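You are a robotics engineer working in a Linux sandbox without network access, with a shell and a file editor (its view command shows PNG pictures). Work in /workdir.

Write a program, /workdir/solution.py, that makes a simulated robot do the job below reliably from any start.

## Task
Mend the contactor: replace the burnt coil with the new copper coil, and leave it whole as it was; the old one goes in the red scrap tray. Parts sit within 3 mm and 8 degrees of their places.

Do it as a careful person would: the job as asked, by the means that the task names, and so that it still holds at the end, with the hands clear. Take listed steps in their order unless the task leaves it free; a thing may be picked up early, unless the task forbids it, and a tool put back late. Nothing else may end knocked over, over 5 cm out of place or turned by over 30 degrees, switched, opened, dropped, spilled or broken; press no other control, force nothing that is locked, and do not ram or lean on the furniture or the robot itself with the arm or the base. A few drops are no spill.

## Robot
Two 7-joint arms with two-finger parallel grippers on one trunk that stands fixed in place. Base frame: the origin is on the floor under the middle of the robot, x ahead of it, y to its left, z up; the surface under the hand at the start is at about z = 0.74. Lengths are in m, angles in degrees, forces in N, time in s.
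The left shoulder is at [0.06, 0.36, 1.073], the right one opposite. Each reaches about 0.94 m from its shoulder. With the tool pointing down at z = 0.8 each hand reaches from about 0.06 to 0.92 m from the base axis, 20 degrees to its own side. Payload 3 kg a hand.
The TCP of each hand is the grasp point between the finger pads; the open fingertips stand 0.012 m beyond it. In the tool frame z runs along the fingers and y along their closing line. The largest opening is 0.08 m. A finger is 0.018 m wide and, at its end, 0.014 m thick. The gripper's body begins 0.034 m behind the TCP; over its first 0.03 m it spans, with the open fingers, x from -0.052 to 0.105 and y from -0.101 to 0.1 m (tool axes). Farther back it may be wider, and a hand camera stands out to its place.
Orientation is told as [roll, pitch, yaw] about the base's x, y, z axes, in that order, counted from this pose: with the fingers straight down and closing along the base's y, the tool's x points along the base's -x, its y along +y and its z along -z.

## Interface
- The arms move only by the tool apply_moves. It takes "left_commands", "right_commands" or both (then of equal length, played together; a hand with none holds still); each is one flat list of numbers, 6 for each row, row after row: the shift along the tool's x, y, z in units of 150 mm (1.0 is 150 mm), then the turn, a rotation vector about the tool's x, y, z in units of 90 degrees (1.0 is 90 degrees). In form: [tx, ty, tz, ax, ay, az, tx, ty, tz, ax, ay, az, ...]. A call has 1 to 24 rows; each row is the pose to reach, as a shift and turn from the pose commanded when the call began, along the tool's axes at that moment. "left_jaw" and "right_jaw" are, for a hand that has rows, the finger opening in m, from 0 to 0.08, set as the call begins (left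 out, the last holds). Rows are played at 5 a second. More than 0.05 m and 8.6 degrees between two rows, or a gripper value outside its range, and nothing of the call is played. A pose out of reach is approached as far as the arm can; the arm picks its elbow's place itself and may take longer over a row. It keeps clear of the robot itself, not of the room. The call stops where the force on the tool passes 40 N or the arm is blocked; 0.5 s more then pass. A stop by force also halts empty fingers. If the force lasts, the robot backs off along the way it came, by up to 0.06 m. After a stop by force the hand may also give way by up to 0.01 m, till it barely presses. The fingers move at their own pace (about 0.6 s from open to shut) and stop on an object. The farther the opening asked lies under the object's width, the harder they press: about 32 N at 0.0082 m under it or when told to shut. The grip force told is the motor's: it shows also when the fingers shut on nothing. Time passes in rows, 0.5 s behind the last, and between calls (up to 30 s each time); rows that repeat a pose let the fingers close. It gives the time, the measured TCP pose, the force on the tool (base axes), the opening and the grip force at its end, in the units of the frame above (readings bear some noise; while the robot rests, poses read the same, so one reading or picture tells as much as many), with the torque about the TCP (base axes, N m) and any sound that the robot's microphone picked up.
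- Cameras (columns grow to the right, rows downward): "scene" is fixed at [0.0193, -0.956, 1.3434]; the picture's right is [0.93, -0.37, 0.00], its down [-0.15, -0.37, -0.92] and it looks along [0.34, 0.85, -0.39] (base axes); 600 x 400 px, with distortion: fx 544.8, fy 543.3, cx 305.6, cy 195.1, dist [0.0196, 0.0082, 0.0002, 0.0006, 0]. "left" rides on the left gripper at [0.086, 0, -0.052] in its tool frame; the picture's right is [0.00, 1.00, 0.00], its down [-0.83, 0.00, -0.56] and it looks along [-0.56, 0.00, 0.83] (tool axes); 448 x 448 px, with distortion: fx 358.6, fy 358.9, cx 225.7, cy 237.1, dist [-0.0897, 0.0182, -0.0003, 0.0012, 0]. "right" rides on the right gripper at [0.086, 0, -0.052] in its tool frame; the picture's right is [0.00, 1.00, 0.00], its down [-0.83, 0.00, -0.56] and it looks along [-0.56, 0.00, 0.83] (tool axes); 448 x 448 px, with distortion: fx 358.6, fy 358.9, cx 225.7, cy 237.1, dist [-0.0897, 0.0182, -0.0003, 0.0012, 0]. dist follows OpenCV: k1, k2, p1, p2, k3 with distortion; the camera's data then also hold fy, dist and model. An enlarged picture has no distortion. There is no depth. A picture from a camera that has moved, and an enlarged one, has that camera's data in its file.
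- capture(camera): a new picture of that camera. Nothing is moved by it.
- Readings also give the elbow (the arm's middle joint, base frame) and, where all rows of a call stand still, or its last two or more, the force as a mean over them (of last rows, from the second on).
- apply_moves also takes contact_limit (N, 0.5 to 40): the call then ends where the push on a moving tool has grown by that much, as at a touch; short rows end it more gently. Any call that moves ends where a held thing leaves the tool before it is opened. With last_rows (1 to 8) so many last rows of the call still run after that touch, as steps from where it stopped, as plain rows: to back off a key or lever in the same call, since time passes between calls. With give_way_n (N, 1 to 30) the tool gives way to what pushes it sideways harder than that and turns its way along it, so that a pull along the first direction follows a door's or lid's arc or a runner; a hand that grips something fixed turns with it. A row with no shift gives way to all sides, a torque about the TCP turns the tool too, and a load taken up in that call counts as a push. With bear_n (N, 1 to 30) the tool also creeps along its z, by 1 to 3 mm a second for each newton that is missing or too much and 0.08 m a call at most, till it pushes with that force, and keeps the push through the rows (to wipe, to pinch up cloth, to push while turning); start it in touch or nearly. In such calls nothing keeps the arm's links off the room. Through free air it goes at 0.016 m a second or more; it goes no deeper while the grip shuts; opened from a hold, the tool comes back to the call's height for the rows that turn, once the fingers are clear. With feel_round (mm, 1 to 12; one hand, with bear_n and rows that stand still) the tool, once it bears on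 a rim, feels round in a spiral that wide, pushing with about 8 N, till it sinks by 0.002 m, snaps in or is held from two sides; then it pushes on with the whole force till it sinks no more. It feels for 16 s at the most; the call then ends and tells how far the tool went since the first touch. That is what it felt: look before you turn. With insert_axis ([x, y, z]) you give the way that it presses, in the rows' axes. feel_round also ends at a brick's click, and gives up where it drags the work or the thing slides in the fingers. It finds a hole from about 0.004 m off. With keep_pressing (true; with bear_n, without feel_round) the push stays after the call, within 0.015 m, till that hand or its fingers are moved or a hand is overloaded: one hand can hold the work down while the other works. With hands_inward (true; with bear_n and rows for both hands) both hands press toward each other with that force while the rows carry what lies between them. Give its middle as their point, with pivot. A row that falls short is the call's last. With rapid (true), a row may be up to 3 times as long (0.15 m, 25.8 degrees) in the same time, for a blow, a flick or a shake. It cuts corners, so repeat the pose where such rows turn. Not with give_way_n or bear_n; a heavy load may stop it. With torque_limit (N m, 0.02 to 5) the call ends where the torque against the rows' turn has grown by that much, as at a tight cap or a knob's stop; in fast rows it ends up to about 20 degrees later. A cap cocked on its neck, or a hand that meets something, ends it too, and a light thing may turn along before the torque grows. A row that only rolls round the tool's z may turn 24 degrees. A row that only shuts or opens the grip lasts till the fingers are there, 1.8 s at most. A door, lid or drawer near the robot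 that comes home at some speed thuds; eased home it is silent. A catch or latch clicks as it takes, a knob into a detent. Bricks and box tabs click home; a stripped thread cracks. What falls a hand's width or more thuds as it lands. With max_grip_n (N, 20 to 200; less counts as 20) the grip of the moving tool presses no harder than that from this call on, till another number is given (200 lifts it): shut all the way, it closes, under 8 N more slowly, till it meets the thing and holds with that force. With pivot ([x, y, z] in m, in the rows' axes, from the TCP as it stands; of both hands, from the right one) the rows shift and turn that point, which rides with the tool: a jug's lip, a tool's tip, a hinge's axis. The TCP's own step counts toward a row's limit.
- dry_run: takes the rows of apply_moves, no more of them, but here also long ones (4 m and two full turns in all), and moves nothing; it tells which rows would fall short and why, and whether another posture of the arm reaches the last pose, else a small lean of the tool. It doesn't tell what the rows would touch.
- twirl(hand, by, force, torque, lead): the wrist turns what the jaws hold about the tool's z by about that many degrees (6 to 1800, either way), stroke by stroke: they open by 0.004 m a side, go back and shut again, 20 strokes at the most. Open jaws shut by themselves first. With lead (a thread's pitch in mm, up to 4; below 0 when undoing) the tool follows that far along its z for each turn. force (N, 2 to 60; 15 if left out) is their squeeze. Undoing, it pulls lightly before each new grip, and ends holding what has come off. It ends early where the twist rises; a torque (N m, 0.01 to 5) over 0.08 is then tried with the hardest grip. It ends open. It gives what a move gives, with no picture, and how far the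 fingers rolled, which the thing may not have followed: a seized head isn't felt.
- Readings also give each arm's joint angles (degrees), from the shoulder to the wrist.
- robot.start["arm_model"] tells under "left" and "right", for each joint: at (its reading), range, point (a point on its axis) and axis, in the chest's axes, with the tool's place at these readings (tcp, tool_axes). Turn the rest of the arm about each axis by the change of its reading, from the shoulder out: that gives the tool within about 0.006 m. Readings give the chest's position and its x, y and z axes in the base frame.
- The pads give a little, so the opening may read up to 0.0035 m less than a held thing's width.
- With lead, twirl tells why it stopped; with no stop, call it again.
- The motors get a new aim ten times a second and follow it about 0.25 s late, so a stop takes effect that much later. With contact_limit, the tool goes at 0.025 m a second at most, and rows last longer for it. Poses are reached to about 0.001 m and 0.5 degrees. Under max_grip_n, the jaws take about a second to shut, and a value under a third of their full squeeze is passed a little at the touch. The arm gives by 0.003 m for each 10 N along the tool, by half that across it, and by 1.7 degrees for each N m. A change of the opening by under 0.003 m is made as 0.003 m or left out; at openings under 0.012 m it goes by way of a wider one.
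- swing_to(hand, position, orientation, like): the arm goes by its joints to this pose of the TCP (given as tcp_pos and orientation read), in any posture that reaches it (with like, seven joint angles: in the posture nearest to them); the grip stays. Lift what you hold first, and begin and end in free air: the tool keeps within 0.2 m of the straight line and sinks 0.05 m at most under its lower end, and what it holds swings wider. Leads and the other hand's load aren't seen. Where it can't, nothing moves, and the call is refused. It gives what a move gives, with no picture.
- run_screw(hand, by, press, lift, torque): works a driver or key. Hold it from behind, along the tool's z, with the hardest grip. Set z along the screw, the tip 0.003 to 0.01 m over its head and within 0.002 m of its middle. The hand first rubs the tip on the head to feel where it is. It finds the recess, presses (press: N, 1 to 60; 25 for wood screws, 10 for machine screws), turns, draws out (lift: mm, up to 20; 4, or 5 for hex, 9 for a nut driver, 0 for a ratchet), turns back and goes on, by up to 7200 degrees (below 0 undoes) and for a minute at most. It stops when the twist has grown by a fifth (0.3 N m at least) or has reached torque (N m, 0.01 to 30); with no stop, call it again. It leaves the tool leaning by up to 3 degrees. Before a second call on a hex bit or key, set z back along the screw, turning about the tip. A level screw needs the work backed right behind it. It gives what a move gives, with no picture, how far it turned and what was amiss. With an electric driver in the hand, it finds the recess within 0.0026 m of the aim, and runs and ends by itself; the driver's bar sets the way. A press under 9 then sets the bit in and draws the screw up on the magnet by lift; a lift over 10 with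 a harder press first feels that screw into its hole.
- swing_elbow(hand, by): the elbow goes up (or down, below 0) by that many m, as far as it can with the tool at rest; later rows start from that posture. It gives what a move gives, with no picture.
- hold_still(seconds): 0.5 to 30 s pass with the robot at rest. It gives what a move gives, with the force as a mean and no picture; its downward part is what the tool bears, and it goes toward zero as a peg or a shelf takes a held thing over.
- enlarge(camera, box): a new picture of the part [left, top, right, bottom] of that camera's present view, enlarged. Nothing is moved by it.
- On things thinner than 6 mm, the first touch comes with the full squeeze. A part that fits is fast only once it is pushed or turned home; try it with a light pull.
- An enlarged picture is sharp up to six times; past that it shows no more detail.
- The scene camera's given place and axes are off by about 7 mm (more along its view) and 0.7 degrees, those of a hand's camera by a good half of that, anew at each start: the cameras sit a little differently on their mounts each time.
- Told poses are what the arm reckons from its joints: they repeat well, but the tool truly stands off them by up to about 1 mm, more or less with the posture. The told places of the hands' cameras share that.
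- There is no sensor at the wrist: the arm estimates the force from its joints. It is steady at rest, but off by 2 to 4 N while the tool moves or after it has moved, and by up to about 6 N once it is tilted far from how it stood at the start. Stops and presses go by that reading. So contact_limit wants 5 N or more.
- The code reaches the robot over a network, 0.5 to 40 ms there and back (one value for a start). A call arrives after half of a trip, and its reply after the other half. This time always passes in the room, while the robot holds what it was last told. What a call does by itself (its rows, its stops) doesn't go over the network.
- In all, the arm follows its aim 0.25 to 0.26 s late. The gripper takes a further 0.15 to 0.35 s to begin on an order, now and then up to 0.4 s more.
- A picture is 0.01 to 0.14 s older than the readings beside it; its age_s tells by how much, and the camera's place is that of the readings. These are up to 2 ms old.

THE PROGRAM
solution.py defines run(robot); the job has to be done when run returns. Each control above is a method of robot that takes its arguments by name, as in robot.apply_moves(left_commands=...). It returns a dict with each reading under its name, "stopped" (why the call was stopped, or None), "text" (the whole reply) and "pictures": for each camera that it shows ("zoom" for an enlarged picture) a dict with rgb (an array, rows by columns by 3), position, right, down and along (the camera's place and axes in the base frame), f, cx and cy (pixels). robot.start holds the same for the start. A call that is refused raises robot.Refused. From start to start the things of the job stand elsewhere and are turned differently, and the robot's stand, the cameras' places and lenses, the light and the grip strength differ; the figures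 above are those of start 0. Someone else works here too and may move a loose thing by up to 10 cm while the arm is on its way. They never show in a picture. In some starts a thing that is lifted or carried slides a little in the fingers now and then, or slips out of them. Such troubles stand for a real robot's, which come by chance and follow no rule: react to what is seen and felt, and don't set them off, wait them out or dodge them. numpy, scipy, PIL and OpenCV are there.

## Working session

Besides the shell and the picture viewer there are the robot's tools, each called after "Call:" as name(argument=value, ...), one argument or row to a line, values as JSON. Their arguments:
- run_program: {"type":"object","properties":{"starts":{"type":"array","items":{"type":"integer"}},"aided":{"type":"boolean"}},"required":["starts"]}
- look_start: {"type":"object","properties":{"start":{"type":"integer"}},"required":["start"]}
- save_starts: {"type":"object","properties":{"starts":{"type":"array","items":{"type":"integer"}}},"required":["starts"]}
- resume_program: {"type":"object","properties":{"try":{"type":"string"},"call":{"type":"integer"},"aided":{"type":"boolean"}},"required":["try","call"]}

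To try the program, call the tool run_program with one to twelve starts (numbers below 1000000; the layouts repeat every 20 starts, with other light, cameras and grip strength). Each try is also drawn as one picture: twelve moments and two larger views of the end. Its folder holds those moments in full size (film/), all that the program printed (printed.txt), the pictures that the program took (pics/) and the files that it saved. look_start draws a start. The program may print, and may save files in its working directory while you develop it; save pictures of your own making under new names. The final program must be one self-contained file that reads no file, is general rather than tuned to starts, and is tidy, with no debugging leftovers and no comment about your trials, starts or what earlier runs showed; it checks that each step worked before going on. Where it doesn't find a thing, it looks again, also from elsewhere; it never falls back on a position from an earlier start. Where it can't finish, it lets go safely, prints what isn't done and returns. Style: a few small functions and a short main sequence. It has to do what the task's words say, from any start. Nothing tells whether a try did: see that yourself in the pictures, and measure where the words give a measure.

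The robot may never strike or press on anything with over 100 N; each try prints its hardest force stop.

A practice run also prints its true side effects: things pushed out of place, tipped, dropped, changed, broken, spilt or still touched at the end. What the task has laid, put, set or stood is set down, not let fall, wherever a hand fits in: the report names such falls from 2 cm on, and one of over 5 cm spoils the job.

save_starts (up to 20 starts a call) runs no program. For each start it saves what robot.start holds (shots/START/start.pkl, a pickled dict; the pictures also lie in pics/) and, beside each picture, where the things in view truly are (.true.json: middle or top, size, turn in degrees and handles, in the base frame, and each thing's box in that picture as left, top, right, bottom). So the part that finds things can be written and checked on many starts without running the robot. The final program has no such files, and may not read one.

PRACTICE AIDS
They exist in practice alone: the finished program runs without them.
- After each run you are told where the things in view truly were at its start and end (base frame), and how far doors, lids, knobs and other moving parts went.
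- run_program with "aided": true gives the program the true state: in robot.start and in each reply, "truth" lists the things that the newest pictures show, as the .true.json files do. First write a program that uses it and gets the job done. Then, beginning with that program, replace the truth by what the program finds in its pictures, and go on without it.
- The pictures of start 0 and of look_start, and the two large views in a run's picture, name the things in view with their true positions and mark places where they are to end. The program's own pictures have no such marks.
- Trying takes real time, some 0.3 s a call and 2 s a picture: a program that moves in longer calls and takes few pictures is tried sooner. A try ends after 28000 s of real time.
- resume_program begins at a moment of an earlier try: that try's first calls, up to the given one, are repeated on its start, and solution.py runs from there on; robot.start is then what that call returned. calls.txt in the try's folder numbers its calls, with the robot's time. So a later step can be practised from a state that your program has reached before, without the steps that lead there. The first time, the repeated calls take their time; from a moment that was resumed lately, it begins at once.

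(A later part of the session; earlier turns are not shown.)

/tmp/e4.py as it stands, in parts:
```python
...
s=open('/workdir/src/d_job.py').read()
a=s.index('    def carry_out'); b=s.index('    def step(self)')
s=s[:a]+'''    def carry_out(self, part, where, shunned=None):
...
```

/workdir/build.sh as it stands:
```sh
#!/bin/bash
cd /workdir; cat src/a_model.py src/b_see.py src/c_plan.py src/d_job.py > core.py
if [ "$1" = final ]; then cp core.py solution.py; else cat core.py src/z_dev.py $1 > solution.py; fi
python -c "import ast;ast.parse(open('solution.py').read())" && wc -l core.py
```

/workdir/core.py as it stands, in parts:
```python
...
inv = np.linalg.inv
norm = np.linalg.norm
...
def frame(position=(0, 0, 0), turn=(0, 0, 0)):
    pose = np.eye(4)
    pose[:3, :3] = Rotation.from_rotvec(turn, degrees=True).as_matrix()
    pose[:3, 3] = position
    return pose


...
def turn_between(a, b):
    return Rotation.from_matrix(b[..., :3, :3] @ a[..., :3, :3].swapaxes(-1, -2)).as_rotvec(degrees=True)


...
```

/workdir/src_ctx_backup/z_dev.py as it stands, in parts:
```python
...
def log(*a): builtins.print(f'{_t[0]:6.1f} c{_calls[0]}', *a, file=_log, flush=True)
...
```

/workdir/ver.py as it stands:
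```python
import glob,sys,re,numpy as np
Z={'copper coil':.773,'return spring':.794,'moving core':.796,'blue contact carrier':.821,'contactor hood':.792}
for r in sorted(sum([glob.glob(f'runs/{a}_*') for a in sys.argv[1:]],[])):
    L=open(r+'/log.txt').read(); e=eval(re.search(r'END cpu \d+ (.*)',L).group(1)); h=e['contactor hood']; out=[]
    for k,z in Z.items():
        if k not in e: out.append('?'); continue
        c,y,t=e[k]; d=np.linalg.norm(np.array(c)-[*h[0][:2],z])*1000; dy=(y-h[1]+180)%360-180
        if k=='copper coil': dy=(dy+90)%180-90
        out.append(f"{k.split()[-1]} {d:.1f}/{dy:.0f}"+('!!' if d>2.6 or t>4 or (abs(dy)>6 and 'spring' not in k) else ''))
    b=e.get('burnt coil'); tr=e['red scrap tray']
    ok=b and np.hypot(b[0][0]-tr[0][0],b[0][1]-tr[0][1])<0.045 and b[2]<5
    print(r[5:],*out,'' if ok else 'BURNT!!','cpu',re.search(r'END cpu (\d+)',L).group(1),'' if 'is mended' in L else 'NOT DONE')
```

View /workdir/pics/m.png

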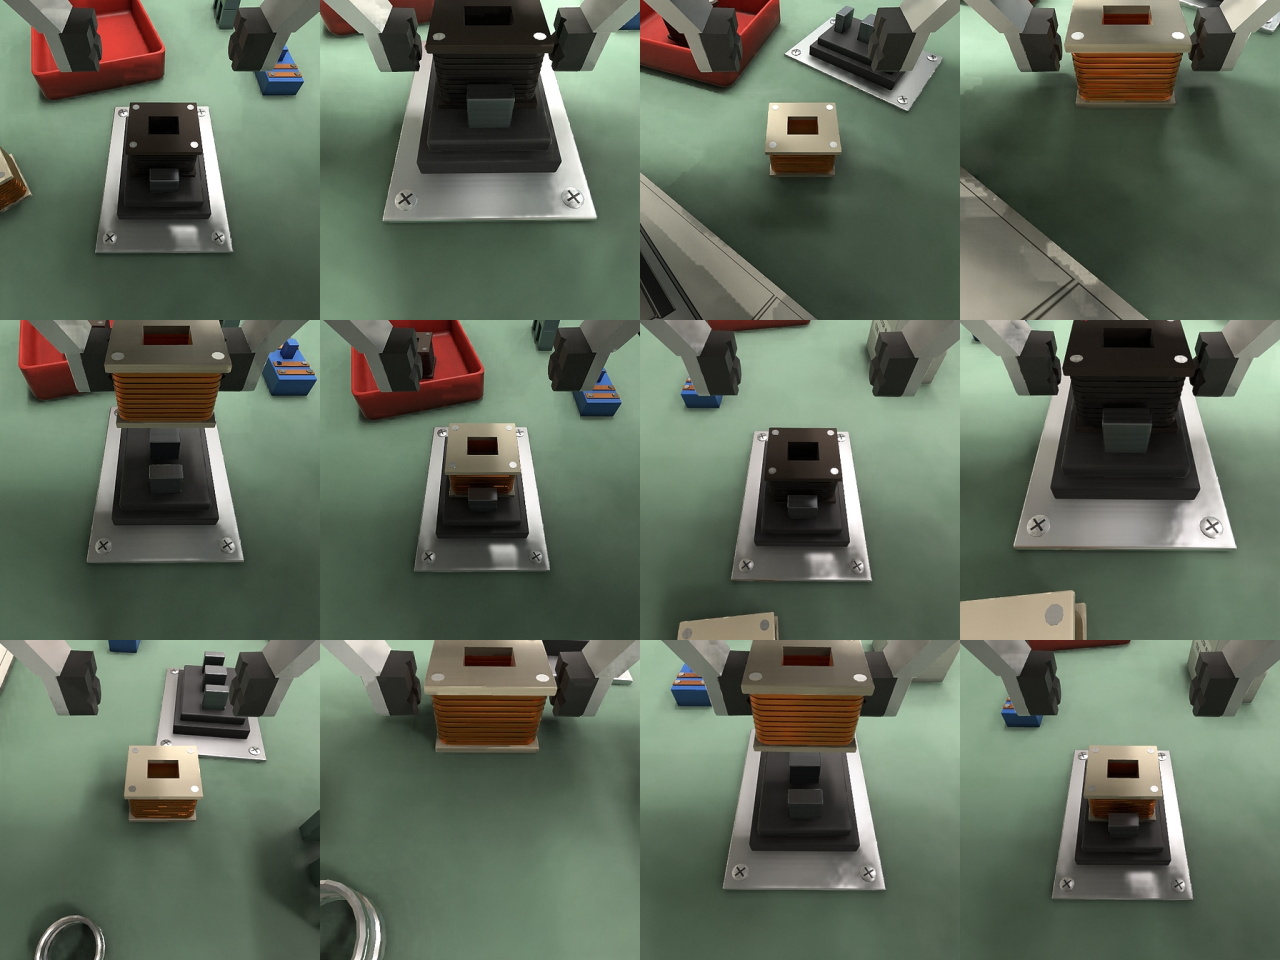

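```bash
cd /workdir && cat x_drop3.py; df -h /workdir | tail -1; du -sh runs; nproc; cat t_plan.py
```

```text
# ---- practice only: let parts go at random moments of their carry
_CPU, _CALLS = 400, 520
_travel = Job.travel; _play = Arm.play; _rng = []; _armed = [None]; _drops = [0]
def travel(self, goal, **o):
    if not _rng: _rng.append(np.random.default_rng(zlib.crc32(self.robot.start['pictures']['left']['rgb'].tobytes()) + SEED))
    if self.held and _drops[0] < MOST and _rng[0].random() < CHANCE: _armed[0] = self
    try: return _travel(self, goal, **o)
    finally: _armed[0] = None
def play(self, poses, jaw=None, **o):
    j = _armed[0]
    if j and j.held and norm((poses[-1] - self.aim)[:2, 3]) > 0.03:
        _armed[0] = None; _drops[0] += 1
        k = _rng[0].integers(1, len(poses))
        _play(self, poses[:k])
        j.check_grip()
        log('PRINT DROP', j.held.name, _pp(j.held.pose), 'from base', round(norm((j.held.pose - j.base.pose)[:2, 3]) * 1000))
        _play(self, (poses[k:] + [poses[-1]] * 4)[:3], jaw=self.gap + 0.012)
        return 'dropped'
    return _play(self, poses, jaw, **o)
Job.travel = travel; Arm.play = play
SEED, CHANCE, MOST = 1, 0.35, 4
/dev/vda        252G  9.9G   72G  13% /
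8.5G	runs
2
# offline: can the planner bring a fallen part back?  ideal execution
from off import *
import multiprocessing as mp, collections
RUNS=sorted(glob.glob('runs/025_*')+glob.glob('runs/026_*'))
def collides(j,part):
    pts=carried(part.pose,np.vstack([skin(s,0.004) for s in part.solids]))
    g=Ground(j.chart,j.others(part)); return (pts[:,2]-j.chart.at(g.heights,pts)<-0.001).any()
def trial(seed):
    rng=np.random.default_rng(seed); run=RUNS[rng.integers(len(RUNS))]
    ns=sorted(int(f[-7:-4]) for f in glob.glob(run+'/v*.pkl'))
    held=[n for n in ns if pickle.load(open(f'{run}/v{n:03d}.pkl','rb'))['held']]
    n=held[rng.integers(len(held))]; j=charted(run,n); name=pickle.load(open(f'{run}/v{n:03d}.pkl','rb'))['held']
    part=[t for t in j.things if t.name==name][0]
    if MODE=='moved':
        # the moment before a loose part is taken
        lines=[l for l in open(run+'/log.txt') if 'follow' in l]
        firsts=[int(re.search(r'follow v(\d+)',a).group(1)) for a,b,c in zip(lines,lines[1:],lines[2:]) if 'HELD' in c and 'HELD' not in a+b]
        while True:
            n=firsts[rng.integers(len(firsts))]; j=charted(run,n); name=pickle.load(open(f'{run}/v{n+2:03d}.pkl','rb'))['held']
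            part=[t for t in j.things if t.name==name][0]
            if not j.on_base(part) and (part is j.parts[0] or rng.random()<0.5): break
    p0=part.pose.copy()
    for _ in range(200):
        k=rng.integers(len(part.rests)) if MODE=='tumble' else 0
        a=rng.uniform(0,7); r=rng.uniform(0.05,0.2) if MODE=='tumble' else rng.uniform(0.04,0.1)
        c=j.base.pose[:2,3] if MODE=='tumble' else p0[:2,3]
        part.pose=moved(part.rests[k],(c[0]+r*np.cos(a),c[1]+r*np.sin(a),BENCH),UP*(rng.uniform(0,360) if MODE=='tumble' else yaw_of(p0)+rng.uniform(-20,20)))
        if not collides(j,part) and j.chart.at(j.chart.room,part.pose[:3,3])>part.radius: break
    if MODE=='tumble' and seed>=1000:   # slide it on until it touches something
        a=rng.uniform(0,7); d=np.array([np.cos(a),np.sin(a),0])*0.002; g=Ground(j.chart,j.others(part)); S=np.vstack([skin(s,0.004) for s in part.solids])
        for _ in range(80):
            pts=carried(moved(part.pose,d),S)
            if (pts[:,2]-j.chart.at(g.heights,pts)<-0.001).any() or j.room(pts).min()==0: break
            part.pose=moved(part.pose,d)
        else: return trial(seed+10000)
        if j.room(pts).min()==0 and j.chart.at(j.chart.hills,pts+5*d).max()==BENCH: return trial(seed+10000)
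        part.pose=moved(part.pose,d)
    start=f'{run} v{n} {part.name} rest {k} {pp(part.pose)} r {r:.3f}'
    moves=[]; j.snapped=False
    def take(p,g): j.held,j.grip=p,g
    def put(place,where):
        p=j.held; p.pose=place; j.held=None; moves.append(f'{p.name[:4]}>{where[0]}{int(tilt(place))}c{j.grip.cost:.0f}')
        if p is j.hood: j.snapped=where=='seat'
    def drag(p,tool,gap,shift): p.pose=moved(p.pose,shift); moves.append(f'DRAG{gap*1000:.0f}/{norm(shift)*1000:.0f}')
    j.drag=drag
    j.take,j.put=take,put; t0=time.process_time()
    try:
        for _ in range(22):
            m=j.next_move()
            if not m: return True,part.name,k,start,moves,time.process_time()-t0
            try: j.carry_out(*m)
            except Mishap: pass
            if time.process_time()-t0>90: break
        why='loop'
    except Stuck as e: why=str(e)
    return False,part.name,k,start+' '+why,moves,time.process_time()-t0
MODE=sys.argv[1]
if __name__=='__main__':
    seeds=eval(sys.argv[2]); N=len(seeds)
    with mp.Pool() as P: R=P.map(trial,seeds,1)
    C=collections.defaultdict(list)
    for s,r in enumerate(R):
        C[r[1],int(r[2])].append(r[0])
    print('ok',sum(r[0] for r in R),'of',N,'max cpu',round(max(r[5] for r in R)))
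    for s,r in [(s,r) for s,r in zip(seeds,R) if not r[0] or 'DRAG' in str(r[4])][:int(sys.argv[3])]: print(s,r[0],r[3][5:].replace('there is no way to take the','NO WAY'),' '.join(r[4][:4]),round(r[5]))
```

```bash
cd /workdir && rm -rf runs/00[1-9]_*/pics runs/01[0-6]_*/pics 2>/dev/null; cat > x_rec.py <<'E'

# ---- practice only: record every call and reply; let parts go at random moments of their carry
_CPU, _CALLS = 500, 620
class _Recorder:
    def __init__(s, r):
        s.r = r; s.start = r.start; s.Refused = r.Refused; s.f = open('tape.pkl', 'wb'); s.shut = False; s.gap = 0; s.drops = 0
        s.rng = np.random.default_rng(zlib.crc32(r.start['pictures']['left']['rgb'].tobytes()) + SEED)
        pickle.dump(s.slim(r.start), s.f)
    def slim(s, rep):
        rep = dict(rep); rep['pictures'] = {k: v for k, v in (rep.get('pictures') or {}).items() if k == 'zoom'}; return rep
    def __getattr__(s, k):
        def call(**a):
            rows = np.reshape(a.get('left_commands', []), (-1, 6)); j = _job[0]
            far = len(rows) > 1 and j and j.held and norm((j.arm.aim[:3, :3] @ rows[-1, :3])[:2]) > 0.2
            if far and s.drops < MOST and s.rng.random() < CHANCE:
                s.drops += 1; n = s.rng.integers(1, len(rows)); T = [frame(r[:3] * 0.15, r[3:] * 90) for r in rows]
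                rep = s.r.apply_moves(left_commands=rows[:n].ravel().tolist())
                if not rep['stopped']:
                    log('PRINT DROP', j.held.name, rep['left_tcp_pos'])
                    rest = [inv(T[n - 1]) @ t for t in (T[n:] + [T[-1]] * 4)[:3]]
                    rep = dict(s.r.apply_moves(left_commands=np.ravel([np.r_[t[:3, 3] / 0.15, turn_between(np.eye(4), t) / 90] for t in rest]).tolist(), left_jaw=min(0.08, rep['left_finger_gap'] + 0.012)))
                    rep['stopped'] = 'dropped'
            else: rep = getattr(s.r, k)(**a)
            pickle.dump((k, a, s.slim(rep)), s.f); s.f.flush()
            return rep
        return call
_Plain = _Robot
class _Robot(_Recorder):
    def __init__(s, r): _Recorder.__init__(s, _Plain(r))
    pic = property(lambda s: s.r.pic)
E
echo "SEED, CHANCE, MOST = 2, 0.35, 4" > x_tail.py; cat x_rec.py x_tail.py > x_both.py; ./build.sh x_both.py
```

```text
1296 core.py
```

Call:
run_program(
  starts=[105,106,107,108,109,110,111,112,113,114],
  aided=true,
)

```text
start 105: the program ran to its end; ended at 581 s after 338 calls; force stops 0; side effects: none; picture: runs/031_start105/film.png
truly, at the start (base frame, m): copper coil middle [0.481, 0.052, 0.754], turned -30.0 degrees; blue contact carrier middle [0.573, 0.12, 0.821], turned -45.0 degrees; contactor hood middle [0.573, 0.12, 0.792], turned -45.0 degrees; red scrap tray top [0.656, -0.113, 0.744], turned -32.0 degrees; red scrap tray middle [0.656, -0.113, 0.755], turned -32.0 degrees
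truly, at the end (base frame, m): copper coil middle [0.573, 0.121, 0.773], turned 135.0 degrees; blue contact carrier middle [0.573, 0.121, 0.821], turned -45.0 degrees; contactor hood middle [0.573, 0.12, 0.792], turned -45.0 degrees; burnt coil middle [0.656, -0.112, 0.758], turned -45.0 degrees; red scrap tray top [0.656, -0.113, 0.744], turned -32.0 degrees; red scrap tray middle [0.656, -0.113, 0.755], turned -32.0 degrees; leaflet middle [0.856, 0.273, 0.873], turned -27.0 degrees
Trying again: the spring is not in the fingers.
Trying again: the new coil is not in the fingers.
Trying again: the new coil is not in the fingers.
Trying again: the new coil is not where it was.
The contactor is mended and the burnt coil is in the scrap tray.

start 106: the program ran to its end; ended at 530 s after 308 calls; force stops 0; side effects: none; picture: runs/031_start106/film.png
truly, at the start (base frame, m): copper coil middle [0.548, -0.139, 0.754], turned -49.0 degrees; blue contact carrier middle [0.49, 0.03, 0.821], turned -90.0 degrees; contactor hood middle [0.49, 0.03, 0.792], turned -90.0 degrees; red scrap tray top [0.422, -0.151, 0.744], turned -87.0 degrees; red scrap tray middle [0.422, -0.151, 0.755], turned -87.0 degrees; leaflet middle [0.785, -0.039, 0.873], turned -93.0 degrees
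truly, at the end (base frame, m): blue contact carrier middle [0.49, 0.029, 0.821], turned -90.0 degrees; contactor hood middle [0.49, 0.03, 0.792], turned -90.0 degrees; burnt coil middle [0.421, -0.151, 0.758], turned -90.0 degrees; red scrap tray top [0.422, -0.151, 0.744], turned -87.0 degrees; red scrap tray middle [0.422, -0.151, 0.755], turned -87.0 degrees; leaflet middle [0.785, -0.039, 0.873], turned -93.0 degrees
Trying again: the spring is not in the fingers.
Trying again: the spring is not in the fingers.
Trying again: the core is not in the fingers.
Trying again: the carrier is not in the fingers.
The contactor is mended and the burnt coil is in the scrap tray.

start 107: the program ran to its end; ended at 766 s after 434 calls; force stops 0; side effects: none; picture: runs/031_start107/film.png
truly, at the start (base frame, m): copper coil middle [0.601, 0.072, 0.754], turned 96.0 degrees; blue contact carrier middle [0.49, 0.08, 0.821], turned -90.0 degrees; contactor hood middle [0.49, 0.08, 0.792], turned -90.0 degrees; leaflet middle [0.79, -0.049, 0.873], turned -105.0 degrees; red scrap tray middle [0.395, -0.087, 0.755], turned -87.0 degrees
truly, at the end (base frame, m): copper coil middle [0.49, 0.081, 0.773], turned -90.0 degrees; blue contact carrier middle [0.491, 0.082, 0.821], turned -90.0 degrees; contactor hood middle [0.49, 0.08, 0.792], turned -90.0 degrees; burnt coil middle [0.401, -0.088, 0.758], turned -75.0 degrees; red scrap tray top [0.397, -0.088, 0.744], turned -89.0 degrees; red scrap tray middle [0.397, -0.088, 0.755], turned -89.0 degrees; leaflet middle [0.79, -0.049, 0.873], turned -105.0 degrees
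Trying again: the burnt coil is not in the fingers.
Trying again: the new coil is not in the fingers.
Trying again: the new coil is not in the fingers.
Trying again: something is in the way of the fingers at the new coil.
The contactor is mended and the burnt coil is in the scrap tray.

start 108: the program ran to its end; ended at 368 s after 214 calls; force stops 0; side effects: none; picture: runs/031_start108/film.png
truly, at the start (base frame, m): copper coil middle [0.631, 0.038, 0.754], turned -80.0 degrees; blue contact carrier middle [0.54, 0.08, 0.821], turned -90.0 degrees; contactor hood middle [0.54, 0.08, 0.792], turned -90.0 degrees; red scrap tray top [0.458, -0.071, 0.744], turned -135.0 degrees; red scrap tray middle [0.458, -0.071, 0.755], turned -135.0 degrees; leaflet middle [0.84, 0.06, 0.873], turned -106.0 degrees
truly, at the end (base frame, m): copper coil middle [0.54, 0.081, 0.773], turned -90.0 degrees; blue contact carrier middle [0.54, 0.082, 0.821], turned -90.0 degrees; contactor hood middle [0.54, 0.08, 0.792], turned -90.0 degrees; burnt coil middle [0.458, -0.07, 0.758], turned -90.0 degrees; red scrap tray top [0.458, -0.071, 0.744], turned -135.0 degrees; red scrap tray middle [0.458, -0.071, 0.755], turned -135.0 degrees; leaflet middle [0.84, 0.06, 0.873], turned -106.0 degrees
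Trying again: the core is not in the fingers.
Trying again: the hood is not in the fingers.
The contactor is mended and the burnt coil is in the scrap tray.

start 109: the program ran to its end; ended at 505 s after 297 calls; force stops 0; side effects: none; picture: runs/031_start109/film.png
truly, at the start (base frame, m): copper coil middle [0.462, 0.043, 0.754], turned -71.0 degrees; blue contact carrier middle [0.573, 0.12, 0.821], turned -45.0 degrees; contactor hood middle [0.573, 0.12, 0.792], turned -45.0 degrees; red scrap tray top [0.747, -0.053, 0.744], turned -54.0 degrees; leaflet middle [0.763, 0.372, 0.873], turned -61.0 degrees; red scrap tray middle [0.747, -0.053, 0.755], turned -54.0 degrees
truly, at the end (base frame, m): blue contact carrier middle [0.572, 0.121, 0.821], turned -45.0 degrees; contactor hood middle [0.573, 0.12, 0.792], turned -45.0 degrees; burnt coil middle [0.738, -0.06, 0.758], turned -45.0 degrees; red scrap tray top [0.747, -0.053, 0.744], turned -54.0 degrees; red scrap tray middle [0.747, -0.053, 0.755], turned -54.0 degrees; leaflet middle [0.763, 0.372, 0.873], turned -61.0 degrees
Trying again: the new coil is not in the fingers.
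Trying again: the carrier is not in the fingers.
Trying again: the hood is not in the fingers.
The contactor is mended and the burnt coil is in the scrap tray.

start 110: the program ran to its end; ended at 414 s after 235 calls; force stops 0; side effects: none; picture: runs/031_start110/film.png
truly, at the start (base frame, m): copper coil middle [0.564, -0.164, 0.754], turned 163.0 degrees; blue contact carrier middle [0.54, 0.03, 0.821], turned -90.0 degrees; contactor hood middle [0.54, 0.03, 0.792], turned -90.0 degrees; red scrap tray top [0.455, -0.169, 0.744], turned 86.0 degrees; red scrap tray middle [0.455, -0.169, 0.755], turned 86.0 degrees; leaflet middle [0.83, -0.083, 0.873], turned -102.0 degrees
truly, at the end (base frame, m): blue contact carrier middle [0.54, 0.03, 0.821], turned -90.0 degrees; contactor hood middle [0.54, 0.03, 0.792], turned -90.0 degrees; burnt coil middle [0.456, -0.169, 0.758], turned -90.0 degrees; red scrap tray top [0.455, -0.169, 0.744], turned 86.0 degrees; red scrap tray middle [0.455, -0.169, 0.755], turned 86.0 degrees; leaflet middle [0.83, -0.083, 0.873], turned -102.0 degrees
Trying again: the new coil is not where it was.
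Trying again: the new coil is not in the fingers.
Trying again: the spring is not in the fingers.
Trying again: the core is not in the fingers.
The contactor is mended and the burnt coil is in the scrap tray.

start 111: the program ran to its end; ended at 545 s after 312 calls; force stops 0; side effects: none; picture: runs/031_start111/film.png
truly, at the start (base frame, m): copper coil middle [0.383, 0.127, 0.754], turned -22.0 degrees; blue contact carrier middle [0.49, 0.13, 0.821], turned -90.0 degrees; contactor hood middle [0.49, 0.13, 0.792], turned -90.0 degrees; red scrap tray middle [0.539, -0.047, 0.755], turned -148.0 degrees; leaflet middle [0.806, 0.177, 0.873], turned -100.0 degrees
truly, at the end (base frame, m): blue contact carrier middle [0.489, 0.13, 0.821], turned -90.0 degrees; contactor hood middle [0.49, 0.13, 0.792], turned -90.0 degrees; burnt coil middle [0.538, -0.045, 0.758], turned -90.0 degrees; red scrap tray top [0.539, -0.047, 0.744], turned -148.0 degrees; red scrap tray middle [0.539, -0.047, 0.755], turned -148.0 degrees; leaflet middle [0.806, 0.177, 0.873], turned -100.0 degrees
Trying again: the carrier is not in the fingers.
Trying again: the spring is not in the fingers.
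Trying again: the new coil is not in the fingers.
Trying again: the new coil has moved.
The contactor is mended and the burnt coil is in the scrap tray.

start 112: the program ran to its end; ended at 593 s after 326 calls; force stops 0; side effects: none; picture: runs/031_start112/film.png
truly, at the start (base frame, m): copper coil middle [0.582, 0.014, 0.754], turned -150.0 degrees; blue contact carrier middle [0.49, 0.08, 0.821], turned -90.0 degrees; contactor hood middle [0.49, 0.08, 0.792], turned -90.0 degrees; red scrap tray top [0.459, -0.066, 0.744], turned -76.0 degrees; red scrap tray middle [0.459, -0.066, 0.755], turned -76.0 degrees; leaflet middle [0.765, 0.032, 0.873], turned -77.0 degrees
truly, at the end (base frame, m): copper coil middle [0.49, 0.08, 0.773], turned -90.0 degrees; blue contact carrier middle [0.491, 0.08, 0.821], turned -90.0 degrees; contactor hood middle [0.49, 0.08, 0.792], turned -90.0 degrees; burnt coil middle [0.461, -0.065, 0.758], turned -89.0 degrees; red scrap tray top [0.459, -0.066, 0.744], turned -76.0 degrees; red scrap tray middle [0.459, -0.066, 0.755], turned -76.0 degrees; leaflet middle [0.765, 0.032, 0.873], turned -77.0 degrees
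Trying again: the carrier is not in the fingers.
Trying again: the core is not in the fingers.
Trying again: the new coil is not in the fingers.
Trying again: the core is not in the fingers.
The contactor is mended and the burnt coil is in the scrap tray.

start 113: the program ran to its end; ended at 379 s after 227 calls; force stops 0; side effects: none; picture: runs/031_start113/film.png
truly, at the start (base frame, m): copper coil middle [0.559, 0.185, 0.754], turned 23.0 degrees; blue contact carrier middle [0.49, 0.08, 0.821], turned -90.0 degrees; contactor hood middle [0.49, 0.08, 0.792], turned -90.0 degrees; red scrap tray top [0.45, -0.101, 0.744], turned -111.0 degrees; red scrap tray middle [0.45, -0.101, 0.755], turned -111.0 degrees; leaflet middle [0.793, -0.037, 0.873], turned -69.0 degrees
truly, at the end (base frame, m): copper coil middle [0.49, 0.081, 0.773], turned -90.0 degrees; blue contact carrier middle [0.491, 0.081, 0.821], turned -90.0 degrees; contactor hood middle [0.49, 0.08, 0.792], turned -90.0 degrees; burnt coil middle [0.448, -0.1, 0.758], turned -90.0 degrees; red scrap tray top [0.45, -0.101, 0.744], turned -111.0 degrees; red scrap tray middle [0.45, -0.101, 0.755], turned -111.0 degrees; leaflet middle [0.793, -0.037, 0.873], turned -69.0 degrees
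Trying again: the carrier is not in the fingers.
Trying again: the core is not in the fingers.
The contactor is mended and the burnt coil is in the scrap tray.

start 114: the program ran to its end; ended at 492 s after 276 calls; force stops 0; side effects: none; picture: runs/031_start114/film.png
truly, at the start (base frame, m): copper coil middle [0.372, 0.033, 0.754], turned -166.0 degrees; blue contact carrier middle [0.44, 0.13, 0.821], turned -90.0 degrees; contactor hood middle [0.44, 0.13, 0.792], turned -90.0 degrees; red scrap tray top [0.464, -0.105, 0.744], turned 54.0 degrees; red scrap tray middle [0.464, -0.105, 0.755], turned 54.0 degrees; leaflet middle [0.764, 0.043, 0.873], turned -94.0 degrees
truly, at the end (base frame, m): blue contact carrier middle [0.44, 0.131, 0.821], turned -90.0 degrees; contactor hood middle [0.44, 0.13, 0.792], turned -90.0 degrees; burnt coil middle [0.465, -0.106, 0.762], turned -19.0 degrees; red scrap tray top [0.464, -0.106, 0.744], turned 54.0 degrees; red scrap tray middle [0.464, -0.106, 0.755], turned 54.0 degrees; leaflet middle [0.764, 0.043, 0.873], turned -94.0 degrees
Trying again: the burnt coil is not in the fingers.
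Trying again: the carrier is not in the fingers.
The contactor is mended and the burnt coil is in the scrap tray.
```

```bash
cd /workdir && python ver.py 031; for d in runs/031_*; do echo "== $d $(du -sh $d/tape.pkl | cut -f1)"; grep -E "PRINT" $d/log.txt | grep -v "is mended\|not in the fingers" | cut -c1-120; done
```

```text
031_start105 coil 1.0/0 spring 2.0/-81 core 1.0/0 carrier 1.0/0 hood 0.0/0  cpu 58 
031_start106 coil 1.0/0 spring 1.0/59!! core 0.0/0 carrier 1.0/0 hood 0.0/0  cpu 57 
031_start107 coil 1.0/0 spring 1.0/-66 core 1.4/0 carrier 2.2/0 hood 0.0/0  cpu 96 
031_start108 coil 1.0/0 spring 1.0/0 core 1.0/0 carrier 2.0/0 hood 0.0/0  cpu 42 
031_start109 coil 1.0/0 spring 0.0/-1 core 1.4/0 carrier 1.4/0 hood 0.0/0  cpu 52 
031_start110 coil 0.0/0 spring 0.0/0 core 0.0/0 carrier 0.0/0 hood 0.0/0  cpu 65 
031_start111 coil 0.0/0 spring 0.0/-30 core 0.0/0 carrier 1.0/0 hood 0.0/0  cpu 83 
031_start112 coil 0.0/0 spring 0.0/1 core 0.0/0 carrier 1.0/0 hood 0.0/0  cpu 117 
031_start113 coil 1.0/0 spring 1.0/1 core 1.0/-180!! carrier 1.4/0 hood 0.0/0  cpu 38 
031_start114 coil 0.0/0 spring 1.0/-1 core 1.0/0 carrier 1.0/0 hood 0.0/0 BURNT!! cpu 74 
== runs/031_start105 57M
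 143.5 c80 PRINT DROP spring [0.5424, -0.0138, 0.7697]
 204.9 c115 PRINT DROP new coil [0.504, 0.0701, 0.7841]
 236.4 c132 PRINT DROP new coil [0.5597, 0.1123, 0.8184]
 255.8 c143 PRINT Trying again: the new coil is not where it was.
 286.8 c159 PRINT DROP new coil [0.4187, 0.0405, 0.7964]
 349.8 c195 PRINT Trying again: the new coil stops 11 mm over its place.
 379.5 c215 PRINT Trying again: the new coil stops 12 mm over its place.
== runs/031_start106 52M
 215.1 c130 PRINT DROP spring [0.4408, 0.0131, 0.8175]
 316.7 c186 PRINT DROP core [0.5981, -0.0233, 0.7919]
 416.8 c243 PRINT DROP carrier [0.4216, 0.1508, 0.7877]
 472.5 c276 PRINT DROP hood [0.5713, 0.1713, 0.8475]
== runs/031_start107 77M
 165.9 c96 PRINT DROP burnt coil [0.4542, 0.0156, 0.8185]
 228.4 c136 PRINT DROP new coil [0.5598, 0.0742, 0.7957]
 262.2 c154 PRINT DROP new coil [0.6083, 0.0899, 0.8179]
 323.7 c185 PRINT Trying again: something is in the way of the fingers at the new coil.
 361.5 c205 PRINT Trying again: something is in the way of the fingers at the new coil.
 399.0 c225 PRINT Trying again: something is in the way of the fingers at the new coil.
 443.2 c249 PRINT DROP new coil [0.5041, -0.081, 0.8098]
 481.3 c272 PRINT NO PLAN new coil seat
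 481.3 c272 PRINT DRAG new coil [489.4, -104.6, 754.1] yaw 51.0 tilt 180.0 | err [0.4, -0.6, 0.1] true yaw -129.0 tilt 1
 500.2 c278 PRINT Trying again: the new coil had to be drawn into the open first.
 638.9 c358 PRINT Trying again: the spring is not where it was.
== runs/031_start108 37M
 122.7 c64 PRINT DROP core [0.5058, 0.207, 0.8001]
 309.9 c182 PRINT DROP hood [0.5397, 0.0799, 0.9315]
== runs/031_start109 51M
 193.9 c112 PRINT DROP new coil [0.5394, 0.0981, 0.8179]
 358.6 c213 PRINT DROP carrier [0.5729, 0.1092, 0.8447]
== runs/031_start110 41M
 180.6 c106 PRINT Trying again: the new coil is not where it was.
 225.1 c122 PRINT DROP new coil [0.5404, 0.0309, 0.8182]
 255.4 c139 PRINT DROP spring [0.5402, 0.0301, 0.8176]
 287.9 c156 PRINT DROP core [0.676, 0.0619, 0.7898]
 360.9 c203 PRINT DROP hood [0.6295, 0.1859, 0.8356]
== runs/031_start111 53M
  96.6 c48 PRINT DROP carrier [0.3851, 0.0092, 0.7716]
 151.5 c82 PRINT DROP spring [0.5566, 0.1382, 0.7991]
 207.0 c116 PRINT DROP new coil [0.4335, 0.1286, 0.8036]
 249.4 c131 PRINT Trying again: the new coil has moved.
 253.1 c135 PRINT Trying again: the new coil has moved.
 259.5 c141 PRINT Trying again: the new coil has moved.
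 263.2 c145 PRINT Trying again: the new coil has moved.
 269.5 c151 PRINT Trying again: the new coil has moved.
 276.4 c158 PRINT Trying again: the new coil has moved.
 286.8 c163 PRINT Trying again: the new coil is not where it was.
 351.5 c195 PRINT DROP new coil [0.4351, 0.1241, 0.8098]
== runs/031_start112 59M
  95.1 c48 PRINT DROP carrier [0.4658, 0.1091, 0.8449]
 136.3 c72 PRINT DROP core [0.4492, 0.0711, 0.8524]
 311.4 c164 PRINT DROP new coil [0.557, 0.0337, 0.7961]
 420.0 c234 PRINT DROP core [0.4223, 0.0737, 0.8159]
== runs/031_start113 38M
  96.5 c48 PRINT DROP carrier [0.5782, -0.0192, 0.772]
 247.4 c145 PRINT DROP core [0.5881, 0.2389, 0.8508]
== runs/031_start114 47M
 165.9 c97 PRINT DROP burnt coil [0.4541, -0.0149, 0.8134]
 301.7 c184 PRINT DROP carrier [0.4594, 0.117, 0.8449]
```

```bash
cd /workdir && awk '$1>205 && $1<352' runs/031_start111/log.txt | cut -c1-190
```

```text
 207.0 c116 PRINT DROP new coil [0.4335, 0.1286, 0.8036]
 208.2 c117 PRINT Trying again: the new coil is not in the fingers.
 209.1 c118 FIND new coil
 223.9 c125   inspect v37 [0.428 0.122 0.751] 1 73 0.51 [432.0, 125.0, 754.8] yaw 33.3 tilt 6.1 | err [-2.0, -2.0, -4.2] true yaw 33.0 tilt 20
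 223.9 c125   found new coil [432.0, 125.0, 754.8] yaw 33.3 tilt 6.1 | err [-2.0, -2.0, -4.2] true yaw 33.0 tilt 20
 223.9 c125 PLAN new coil seat -> bench cost 2.0 [354.5, 114.8, 754.0] yaw 33.3 tilt 0.0 cpu 47
 246.2 c128   follow v38 new coil  1 33 0.51 d [-0.1  0.3  0.1] [431.9, 125.3, 754.9] yaw 33.4 tilt 6.1 | err [-2.1, -1.7, -4.1] true yaw 33.0 tilt 20
 249.4 c131   follow v39 new coil  1 29 0.56 d [-4.2 -2.9 -0. ] [427.7, 122.5, 754.9] yaw 33.8 tilt 6.1 | err [-6.3, -4.5, -4.1] true yaw 33.0 tilt 20
 249.4 c131 PRINT Trying again: the new coil has moved.
 250.6 c132 PLAN new coil seat -> seat cost 0.0 [489.5, 129.8, 773.0] yaw 90.1 tilt 0.0 cpu 47
 253.1 c135   follow v40 new coil  1 28 0.48 d [ 2.6  3.2 -0. ] [430.3, 125.7, 754.9] yaw 36.1 tilt 6.1 | err [-3.7, -1.3, -4.1] true yaw 33.0 tilt 20
 253.1 c135 PRINT Trying again: the new coil has moved.
 254.3 c136 PLAN new coil seat -> bench cost 2.0 [354.5, 114.8, 754.0] yaw 36.1 tilt 0.0 cpu 48
 256.0 c138   follow v41 new coil  1 38 0.54 d [ 1.6 -0.2  0.1] [431.9, 125.5, 754.9] yaw 33.2 tilt 6.1 | err [-2.1, -1.5, -4.1] true yaw 33.0 tilt 20
 259.5 c141   follow v42 new coil  1 31 0.58 d [-4.4 -2.8  0. ] [427.5, 122.7, 754.9] yaw 33.6 tilt 6.1 | err [-6.5, -4.3, -4.1] true yaw 33.0 tilt 20
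 259.5 c141 PRINT Trying again: the new coil has moved.
 260.7 c142 PLAN new coil seat -> seat cost 0.0 [489.5, 129.8, 773.0] yaw 90.1 tilt 0.0 cpu 48
 263.2 c145   follow v43 new coil  1 31 0.5 d [3.7 2.8 0. ] [431.2, 125.4, 754.9] yaw 34.2 tilt 6.2 | err [-2.8, -1.6, -4.1] true yaw 33.0 tilt 20
 263.2 c145 PRINT Trying again: the new coil has moved.
 264.4 c146 PLAN new coil seat -> bench cost 2.0 [354.5, 114.8, 754.0] yaw 34.2 tilt 0.0 cpu 49
 266.0 c148   follow v44 new coil  1 37 0.54 d [ 0.7 -0.2 -0. ] [431.9, 125.2, 754.9] yaw 32.5 tilt 6.2 | err [-2.1, -1.8, -4.1] true yaw 33.0 tilt 20
 269.5 c151   follow v45 new coil  1 29 0.56 d [-3.9 -2.6  0. ] [428.0, 122.7, 754.9] yaw 32.2 tilt 6.2 | err [-6.0, -4.3, -4.1] true yaw 33.0 tilt 20
 269.5 c151 PRINT Trying again: the new coil has moved.
 270.6 c152 PLAN new coil seat -> seat cost 0.0 [489.5, 129.8, 773.0] yaw 90.1 tilt 0.0 cpu 49
 273.1 c155   follow v46 new coil  1 28 0.48 d [ 2.9  2.6 -0. ] [430.9, 125.2, 754.9] yaw 33.7 tilt 6.2 | err [-3.1, -1.8, -4.1] true yaw 33.0 tilt 20
 276.4 c158   follow v47 new coil  1 24 0.54 d [-3.4 -2.6  0. ] [427.5, 122.7, 754.9] yaw 32.4 tilt 6.2 | err [-6.5, -4.3, -4.1] true yaw 33.0 tilt 20
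 276.4 c158 PRINT Trying again: the new coil has moved.
 277.6 c159 PLAN new coil seat -> seat cost 0.0 [489.5, 129.8, 773.0] yaw -89.9 tilt 0.0 cpu 50
 286.8 c163   follow v48 new coil  1 13 0.4 d [4.9 3.2 0.1] [432.4, 125.9, 755.0] yaw 32.8 tilt 6.2 | err [-1.6, -1.1, -4.0] true yaw 33.0 tilt 20
 286.8 c163 PRINT Trying again: the new coil is not where it was.
 287.9 c164 FIND new coil
 300.9 c171   inspect v51 [0.427 0.123 0.755] 1 139 0.83 [433.2, 126.5, 759.4] yaw 33.3 tilt 19.6 | err [-0.8, -0.5, 0.4] true yaw 33.0 tilt 20
 300.9 c171   found new coil [433.2, 126.5, 759.4] yaw 33.3 tilt 19.6 | err [-0.8, -0.5, 0.4] true yaw 33.0 tilt 20
 300.9 c171 PLAN new coil seat -> bench cost 4.0 [354.5, 114.8, 754.0] yaw 33.3 tilt 0.0 cpu 68
 323.3 c174   follow v52 new coil  1 86 0.87 d [0.  0.2 0. ] [433.2, 126.7, 759.5] yaw 33.5 tilt 19.7 | err [-0.8, -0.3, 0.5] true yaw 33.0 tilt 20
 326.8 c177   follow v53 new coil  1 72 0.8 d [-0.1  0.   0.1] [433.1, 126.7, 759.6] yaw 33.4 tilt 19.7 | err [-0.9, -0.3, 0.6] true yaw 33.0 tilt 20
 333.1 c181   follow v54 new coil HELD 1 71 0.8 d [0.  0.1 0.1] [354.6, 115.2, 771.2] yaw 33.1 tilt 0.1 | err [-0.4, 0.2, 0.2] true yaw 33.0 tilt 0
 336.1 c183   lower short 0.7 xy [-0.1  0. ] [354.4, 114.8, 754.7] yaw 33.1 tilt 0.1 | err [-0.6, -0.2, 0.7] true yaw 33.0 tilt 0
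 341.0 c187   follow v55 new coil  1 92 0.87 d [-0.2 -0.   0.1] [354.2, 114.8, 754.1] yaw 32.9 tilt 0.0 | err [-0.8, -0.2, 0.1] true yaw 33.0 tilt 0
 341.0 c187 PLAN new coil seat -> seat cost 0.0 [489.5, 129.8, 773.0] yaw 90.1 tilt 0.0 cpu 69
 342.5 c189   follow v56 new coil  1 87 0.84 d [-0.2 -0.1  0.1] [354.0, 114.7, 754.1] yaw 32.8 tilt 0.0 | err [-1.0, -0.3, 0.1] true yaw 33.0 tilt 0
 345.8 c192   follow v57 new coil  1 57 0.8 d [-0.2  0.2  0.1] [353.8, 114.9, 754.3] yaw 32.4 tilt 0.0 | err [-1.2, -0.1, 0.3] true yaw 33.0 tilt 0
 351.5 c195 PRINT DROP new coil [0.4351, 0.1241, 0.8098]
```

```bash
cd /workdir && awk '$1>285 && $1<420' runs/031_start105/log.txt | cut -c1-190 | grep -v "txt"; echo; awk '$1>260 && $1<445' runs/031_start107/log.txt | cut -c1-190
```

```text
 286.8 c159 PRINT DROP new coil [0.4187, 0.0405, 0.7964]
 287.9 c160 PRINT Trying again: the new coil is not in the fingers.
 289.3 c161 FIND new coil
 302.1 c168   inspect v50 [0.421 0.038 0.753] 1 144 0.79 [422.3, 38.3, 754.0] yaw -55.7 tilt 180.0 | err [0.3, 0.3, -0.0] true yaw 124.0 tilt 180
 302.1 c168   found new coil [422.3, 38.3, 754.0] yaw 124.3 tilt 180.0 | err [0.3, 0.3, -0.0] true yaw 124.0 tilt 180
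 302.1 c168 PLAN new coil seat -> bench cost 70.5 [467.7, 46.4, 759.9] yaw 93.6 tilt 90.0 cpu 41
 309.1 c170   follow v51 new coil  0 56 0.97 d [-0.  -0.6  0.1] [422.3, 37.7, 754.0] yaw 124.3 tilt 180.0 | err [0.3, -0.3, 0.0] true yaw 124.0 tilt 180
 312.5 c173   follow v52 new coil  0 57 0.99 d [-0.3 -0.1  0. ] [422.0, 37.6, 754.0] yaw 124.3 tilt 180.0 | err [0.0, -0.4, 0.0] true yaw 124.0 tilt 180
 322.1 c178   follow v53 new coil HELD 0 61 0.81 d [ 0.3 -0.7  0. ] [468.3, 45.9, 782.8] yaw 94.0 tilt 85.7 | err [0.3, -0.1, 0.8] true yaw 93.0 tilt 90
 325.4 c180   lower short 2.2 xy [-0.5  0.3] [467.2, 46.7, 762.1] yaw 93.6 tilt 89.8 | err [0.2, -0.3, 1.1] true yaw 93.0 tilt 94
 330.2 c184   follow v54 new coil  1 67 0.84 d [ 1.1  0.1 -0.1] [468.3, 46.8, 759.8] yaw 92.0 tilt 90.0 | err [0.3, 0.8, -0.2] true yaw 92.0 tilt 90
 330.2 c184 PLAN new coil seat -> bench cost 27.5 [467.7, 46.4, 754.0] yaw 70.8 tilt 0.0 cpu 42
 334.8 c186   follow v55 new coil  1 40 0.93 d [-1.3 -0.2  0. ] [467.0, 46.6, 759.8] yaw 91.9 tilt 90.0 | err [-1.0, 0.6, -0.2] true yaw 92.0 tilt 90
 338.2 c189   follow v56 new coil  1 40 0.97 d [ 0.2 -0.  -0. ] [467.3, 46.6, 759.8] yaw 91.8 tilt 90.0 | err [-0.7, 0.6, -0.2] true yaw 92.0 tilt 90
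 347.0 c193   follow v57 new coil HELD 1 53 0.94 d [-9.2  2.9 -7.7] [458.5, 49.1, 772.2] yaw 71.1 tilt 14.3 | err [-9.5, 4.1, -6.8] true yaw 71.0 tilt 0
 349.8 c195   lower short 10.9 xy [0.6 0.2] [468.3, 46.6, 764.9] yaw 70.8 tilt 0.3 | err [-10.7, 4.6, -5.1] true yaw 71.0 tilt 14
 349.8 c195 PRINT Trying again: the new coil stops 11 mm over its place.
 349.8 c195 PLAN new coil seat -> bench cost 27.5 [482.7, 1.4, 759.9] yaw 70.8 tilt 90.0 cpu 43
 355.5 c198   follow v58 new coil HELD 1 53 0.94 d [ 0.  -0.   0.3] [482.6, 1.4, 774.5] yaw 70.8 tilt 90.0 | err [3.6, -0.6, -12.5] true yaw 71.0 tilt 75
 358.1 c200   lower short -0.6 xy [ 0.1 -0.5] [482.7, 0.9, 759.3] yaw 70.8 tilt 90.0 | err [3.7, -0.1, -12.7] true yaw 71.0 tilt 75
 359.7 c201      truth moved copper coil [0.479, 0.001, 0.772] -> [0.473, 0.004, 0.76] 71.0 90
 362.9 c204   follow v59 new coil  1 50 0.89 d [-10.1   2.9   0. ] [472.7, 3.8, 759.9] yaw 71.1 tilt 90.0 | err [-0.3, 0.8, -0.1] true yaw 71.0 tilt 90
 362.9 c204 PLAN new coil seat -> bench cost 32.0 [482.7, 1.4, 754.0] yaw 55.1 tilt 0.0 cpu 44
 365.0 c206   follow v60 new coil  1 40 0.96 d [ 0. -0.  0.] [472.7, 3.8, 759.9] yaw 71.0 tilt 90.0 | err [-0.3, 0.8, -0.1] true yaw 71.0 tilt 90
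 368.2 c209   follow v61 new coil  1 38 0.94 d [-0.2 -0.1 -0. ] [472.5, 3.7, 759.9] yaw 70.8 tilt 90.0 | err [-0.5, 0.7, -0.1] true yaw 71.0 tilt 90
 376.7 c213   follow v62 new coil HELD 1 51 0.91 d [-8.2  6.  -4.6] [474.5, 7.4, 772.0] yaw 55.3 tilt 9.3 | err [-7.5, 7.4, -5.0] true yaw 55.0 tilt 0
 379.5 c215   lower short 11.8 xy [-0.1 -0.5] [482.6, 0.9, 765.8] yaw 55.1 tilt 0.2 | err [-8.4, 6.9, -2.2] true yaw 55.0 tilt 9
 379.5 c215 PRINT Trying again: the new coil stops 12 mm over its place.
 379.5 c215 PLAN new coil seat -> bench cost 32.0 [662.7, 31.4, 759.9] yaw 115.1 tilt 90.0 cpu 45
 388.0 c219   follow v63 new coil HELD 1 50 0.9 d [ 0.  0. -0.] [662.1, 31.4, 765.5] yaw 115.1 tilt 90.2 | err [2.1, 2.4, -18.5] true yaw 115.0 tilt 81
 390.1 c221   lower short -0.7 xy [0.  0.5] [662.7, 31.9, 759.2] yaw 115.1 tilt 89.9 | err [1.7, 2.9, -18.8] true yaw 115.0 tilt 80
 391.7 c222      truth moved copper coil [0.661, 0.029, 0.778] -> [0.658, 0.028, 0.76] 117.0 90
 395.2 c225   follow v64 new coil  1 44 0.82 d [-4.4 -3.4 -0. ] [658.3, 28.4, 759.9] yaw 116.8 tilt 90.0 | err [0.3, 0.4, -0.1] true yaw 117.0 tilt 90
 395.2 c225 FIND spring
 407.0 c231   inspect v67 [ 0.543 -0.013  0.747] 1 43 0.71 [542.2, -14.3, 747.1] yaw 36.0 tilt 0.0 | err [0.2, 0.7, 0.1] true yaw -45.0 tilt 0
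 407.0 c231   found spring [542.2, -14.3, 747.1] yaw -144.0 tilt 0.0 | err [0.2, 0.7, 0.1] true yaw -45.0 tilt 0
 407.0 c231 PLAN new coil seat -> bench cost 34.0 [662.7, 31.4, 754.0] yaw 118.5 tilt 0.0 cpu 47
 414.7 c234   follow v68 new coil  1 38 0.93 d [-0.2 -0.1  0. ] [658.2, 28.3, 759.9] yaw 116.8 tilt 90.0 | err [0.2, 0.3, -0.1] true yaw 117.0 tilt 90
 417.9 c237   follow v69 new coil  1 40 0.97 d [-0.  -0.2  0. ] [658.1, 28.1, 759.9] yaw 116.8 tilt 90.0 | err [0.1, 0.1, -0.1] true yaw 117.0 tilt 90

 262.2 c154 PRINT DROP new coil [0.6083, 0.0899, 0.8179]
 263.3 c155 PRINT Trying again: the new coil is not in the fingers.
 264.7 c156 FIND new coil
 277.3 c163   inspect v48 [0.605 0.083 0.754] 1 124 0.73 [605.2, 82.7, 754.4] yaw -116.0 tilt 180.0 | err [0.2, -0.3, 0.4] true yaw 64.0 tilt 180
 277.3 c163   found new coil [605.2, 82.7, 754.4] yaw -116.0 tilt 180.0 | err [0.2, -0.3, 0.4] true yaw 64.0 tilt 180
 277.3 c163 PLAN new coil seat -> bench cost 70.0 [595.7, 34.6, 754.0] yaw 64.0 tilt 180.0 cpu 38
 286.6 c166   follow v49 new coil  0 72 0.84 d [-0.3 -0.5  0. ] [604.9, 82.2, 754.5] yaw -116.0 tilt 180.0 | err [-0.1, -0.8, 0.5] true yaw 64.0 tilt 180
 290.1 c169   follow v50 new coil  1 69 0.9 d [-0.1 -0.1  0. ] [604.8, 82.2, 754.5] yaw -116.1 tilt 180.0 | err [-0.2, -0.8, 0.5] true yaw 64.0 tilt 180
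 301.8 c174   follow v51 new coil HELD 1 69 0.94 d [ 0.6 -0.1  0.8] [596.1, 34.8, 781.1] yaw 64.1 tilt 174.2 | err [1.1, 0.8, 1.1] true yaw -116.0 tilt 180
 305.7 c176   lower short 2.7 xy [0.4 0.1] [596.1, 34.7, 756.7] yaw 64.1 tilt 179.7 | err [2.1, 0.7, 0.7] true yaw -116.0 tilt 174
 310.8 c180   follow v52 new coil  0 66 0.96 d [-0.6 -0.7  0.1] [595.5, 34.0, 754.1] yaw 64.0 tilt 180.0 | err [1.5, -0.0, 0.1] true yaw -116.0 tilt 180
 310.8 c180 PLAN new coil seat -> bench cost 65.0 [370.7, -235.4, 757.9] yaw -147.9 tilt 90.0 cpu 41
 320.4 c183   follow v53 new coil  0 55 0.96 d [-0.6 -1.1  0.1] [594.8, 32.8, 754.1] yaw 64.1 tilt 180.0 | err [0.8, -1.2, 0.1] true yaw -116.0 tilt 180
 323.7 c185 PRINT Trying again: something is in the way of the fingers at the new coil.
 324.6 c186 FIND new coil
 338.3 c193   inspect v56 [0.596 0.033 0.754] 1 148 0.81 [595.5, 33.4, 754.1] yaw 64.1 tilt 180.0 | err [1.5, -0.6, 0.1] true yaw -116.0 tilt 180
 338.3 c193   found new coil [595.5, 33.4, 754.1] yaw 64.1 tilt 180.0 | err [1.5, -0.6, 0.1] true yaw -116.0 tilt 180
 338.3 c193 FIND carrier
 350.8 c200   inspect v59 [ 0.583 -0.04   0.754] 1 238 0.82 [582.7, -40.3, 754.2] yaw 90.0 tilt 0.0 | err [0.7, -0.3, 0.2] true yaw -90.0 tilt 0
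 350.8 c200   found carrier [582.7, -40.3, 754.2] yaw 90.0 tilt 0.0 | err [0.7, -0.3, 0.2] true yaw -90.0 tilt 0
 350.8 c200 PLAN new coil seat -> bench cost 65.0 [370.7, -235.4, 757.9] yaw -147.9 tilt 90.0 cpu 49
 358.0 c203   follow v60 new coil  0 56 0.97 d [-0.8 -0.2  0.1] [594.7, 33.3, 754.2] yaw 64.1 tilt 180.0 | err [0.7, -0.7, 0.2] true yaw -116.0 tilt 180
 361.5 c205 PRINT Trying again: something is in the way of the fingers at the new coil.
 362.4 c206 FIND new coil
 376.1 c213   inspect v63 [0.596 0.034 0.754] 1 139 0.78 [595.2, 33.5, 754.1] yaw -116.0 tilt 180.0 | err [1.2, -0.5, 0.1] true yaw -116.0 tilt 180
 376.1 c213   found new coil [595.2, 33.5, 754.1] yaw 64.0 tilt 180.0 | err [1.2, -0.5, 0.1] true yaw -116.0 tilt 180
 376.1 c213 FIND carrier
 388.5 c220   inspect v66 [ 0.584 -0.041  0.754] 1 226 0.79 [583.1, -40.9, 754.4] yaw 89.9 tilt 0.0 | err [1.1, -0.9, 0.4] true yaw -90.0 tilt 0
 388.5 c220   found carrier [583.1, -40.9, 754.4] yaw 89.9 tilt 0.0 | err [1.1, -0.9, 0.4] true yaw -90.0 tilt 0
 388.5 c220 PLAN new coil seat -> bench cost 65.0 [370.7, -235.4, 757.9] yaw -147.9 tilt 90.0 cpu 56
 395.5 c223   follow v67 new coil  0 56 0.97 d [-0.4 -0.5  0.1] [594.9, 33.0, 754.2] yaw 64.1 tilt 180.0 | err [0.9, -1.0, 0.2] true yaw -116.0 tilt 180
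 399.0 c225 PRINT Trying again: something is in the way of the fingers at the new coil.
 400.0 c226 FIND new coil
 413.4 c233   inspect v70 [0.596 0.034 0.754] 1 141 0.79 [595.1, 33.5, 754.2] yaw 64.0 tilt 180.0 | err [1.1, -0.5, 0.2] true yaw -116.0 tilt 180
 413.4 c233   found new coil [595.1, 33.5, 754.2] yaw 64.0 tilt 180.0 | err [1.1, -0.5, 0.2] true yaw -116.0 tilt 180
 413.4 c233 FIND carrier
 425.9 c240   inspect v73 [ 0.583 -0.041  0.754] 1 234 0.81 [582.9, -40.9, 754.4] yaw 89.8 tilt 0.0 | err [0.9, 0.1, 0.4] true yaw -90.0 tilt 0
 425.9 c240   found carrier [582.9, -40.9, 754.4] yaw 89.8 tilt 0.0 | err [0.9, 0.1, 0.4] true yaw -90.0 tilt 0
 425.9 c240 PLAN new coil seat -> bench cost 67.0 [370.7, -235.4, 757.9] yaw -148.0 tilt 90.0 cpu 64
 433.0 c243   follow v74 new coil  0 56 0.97 d [-0.4 -0.4  0. ] [594.7, 33.0, 754.2] yaw 64.1 tilt 180.0 | err [0.7, -1.0, 0.2] true yaw -116.0 tilt 180
 436.6 c246   follow v75 new coil  0 58 0.99 d [0.  0.1 0. ] [594.7, 33.1, 754.3] yaw 64.0 tilt 180.0 | err [0.7, -0.9, 0.3] true yaw -116.0 tilt 180
 443.2 c249 PRINT DROP new coil [0.5041, -0.081, 0.8098]
 444.3 c250 PRINT Trying again: the new coil is not in the fingers.
```

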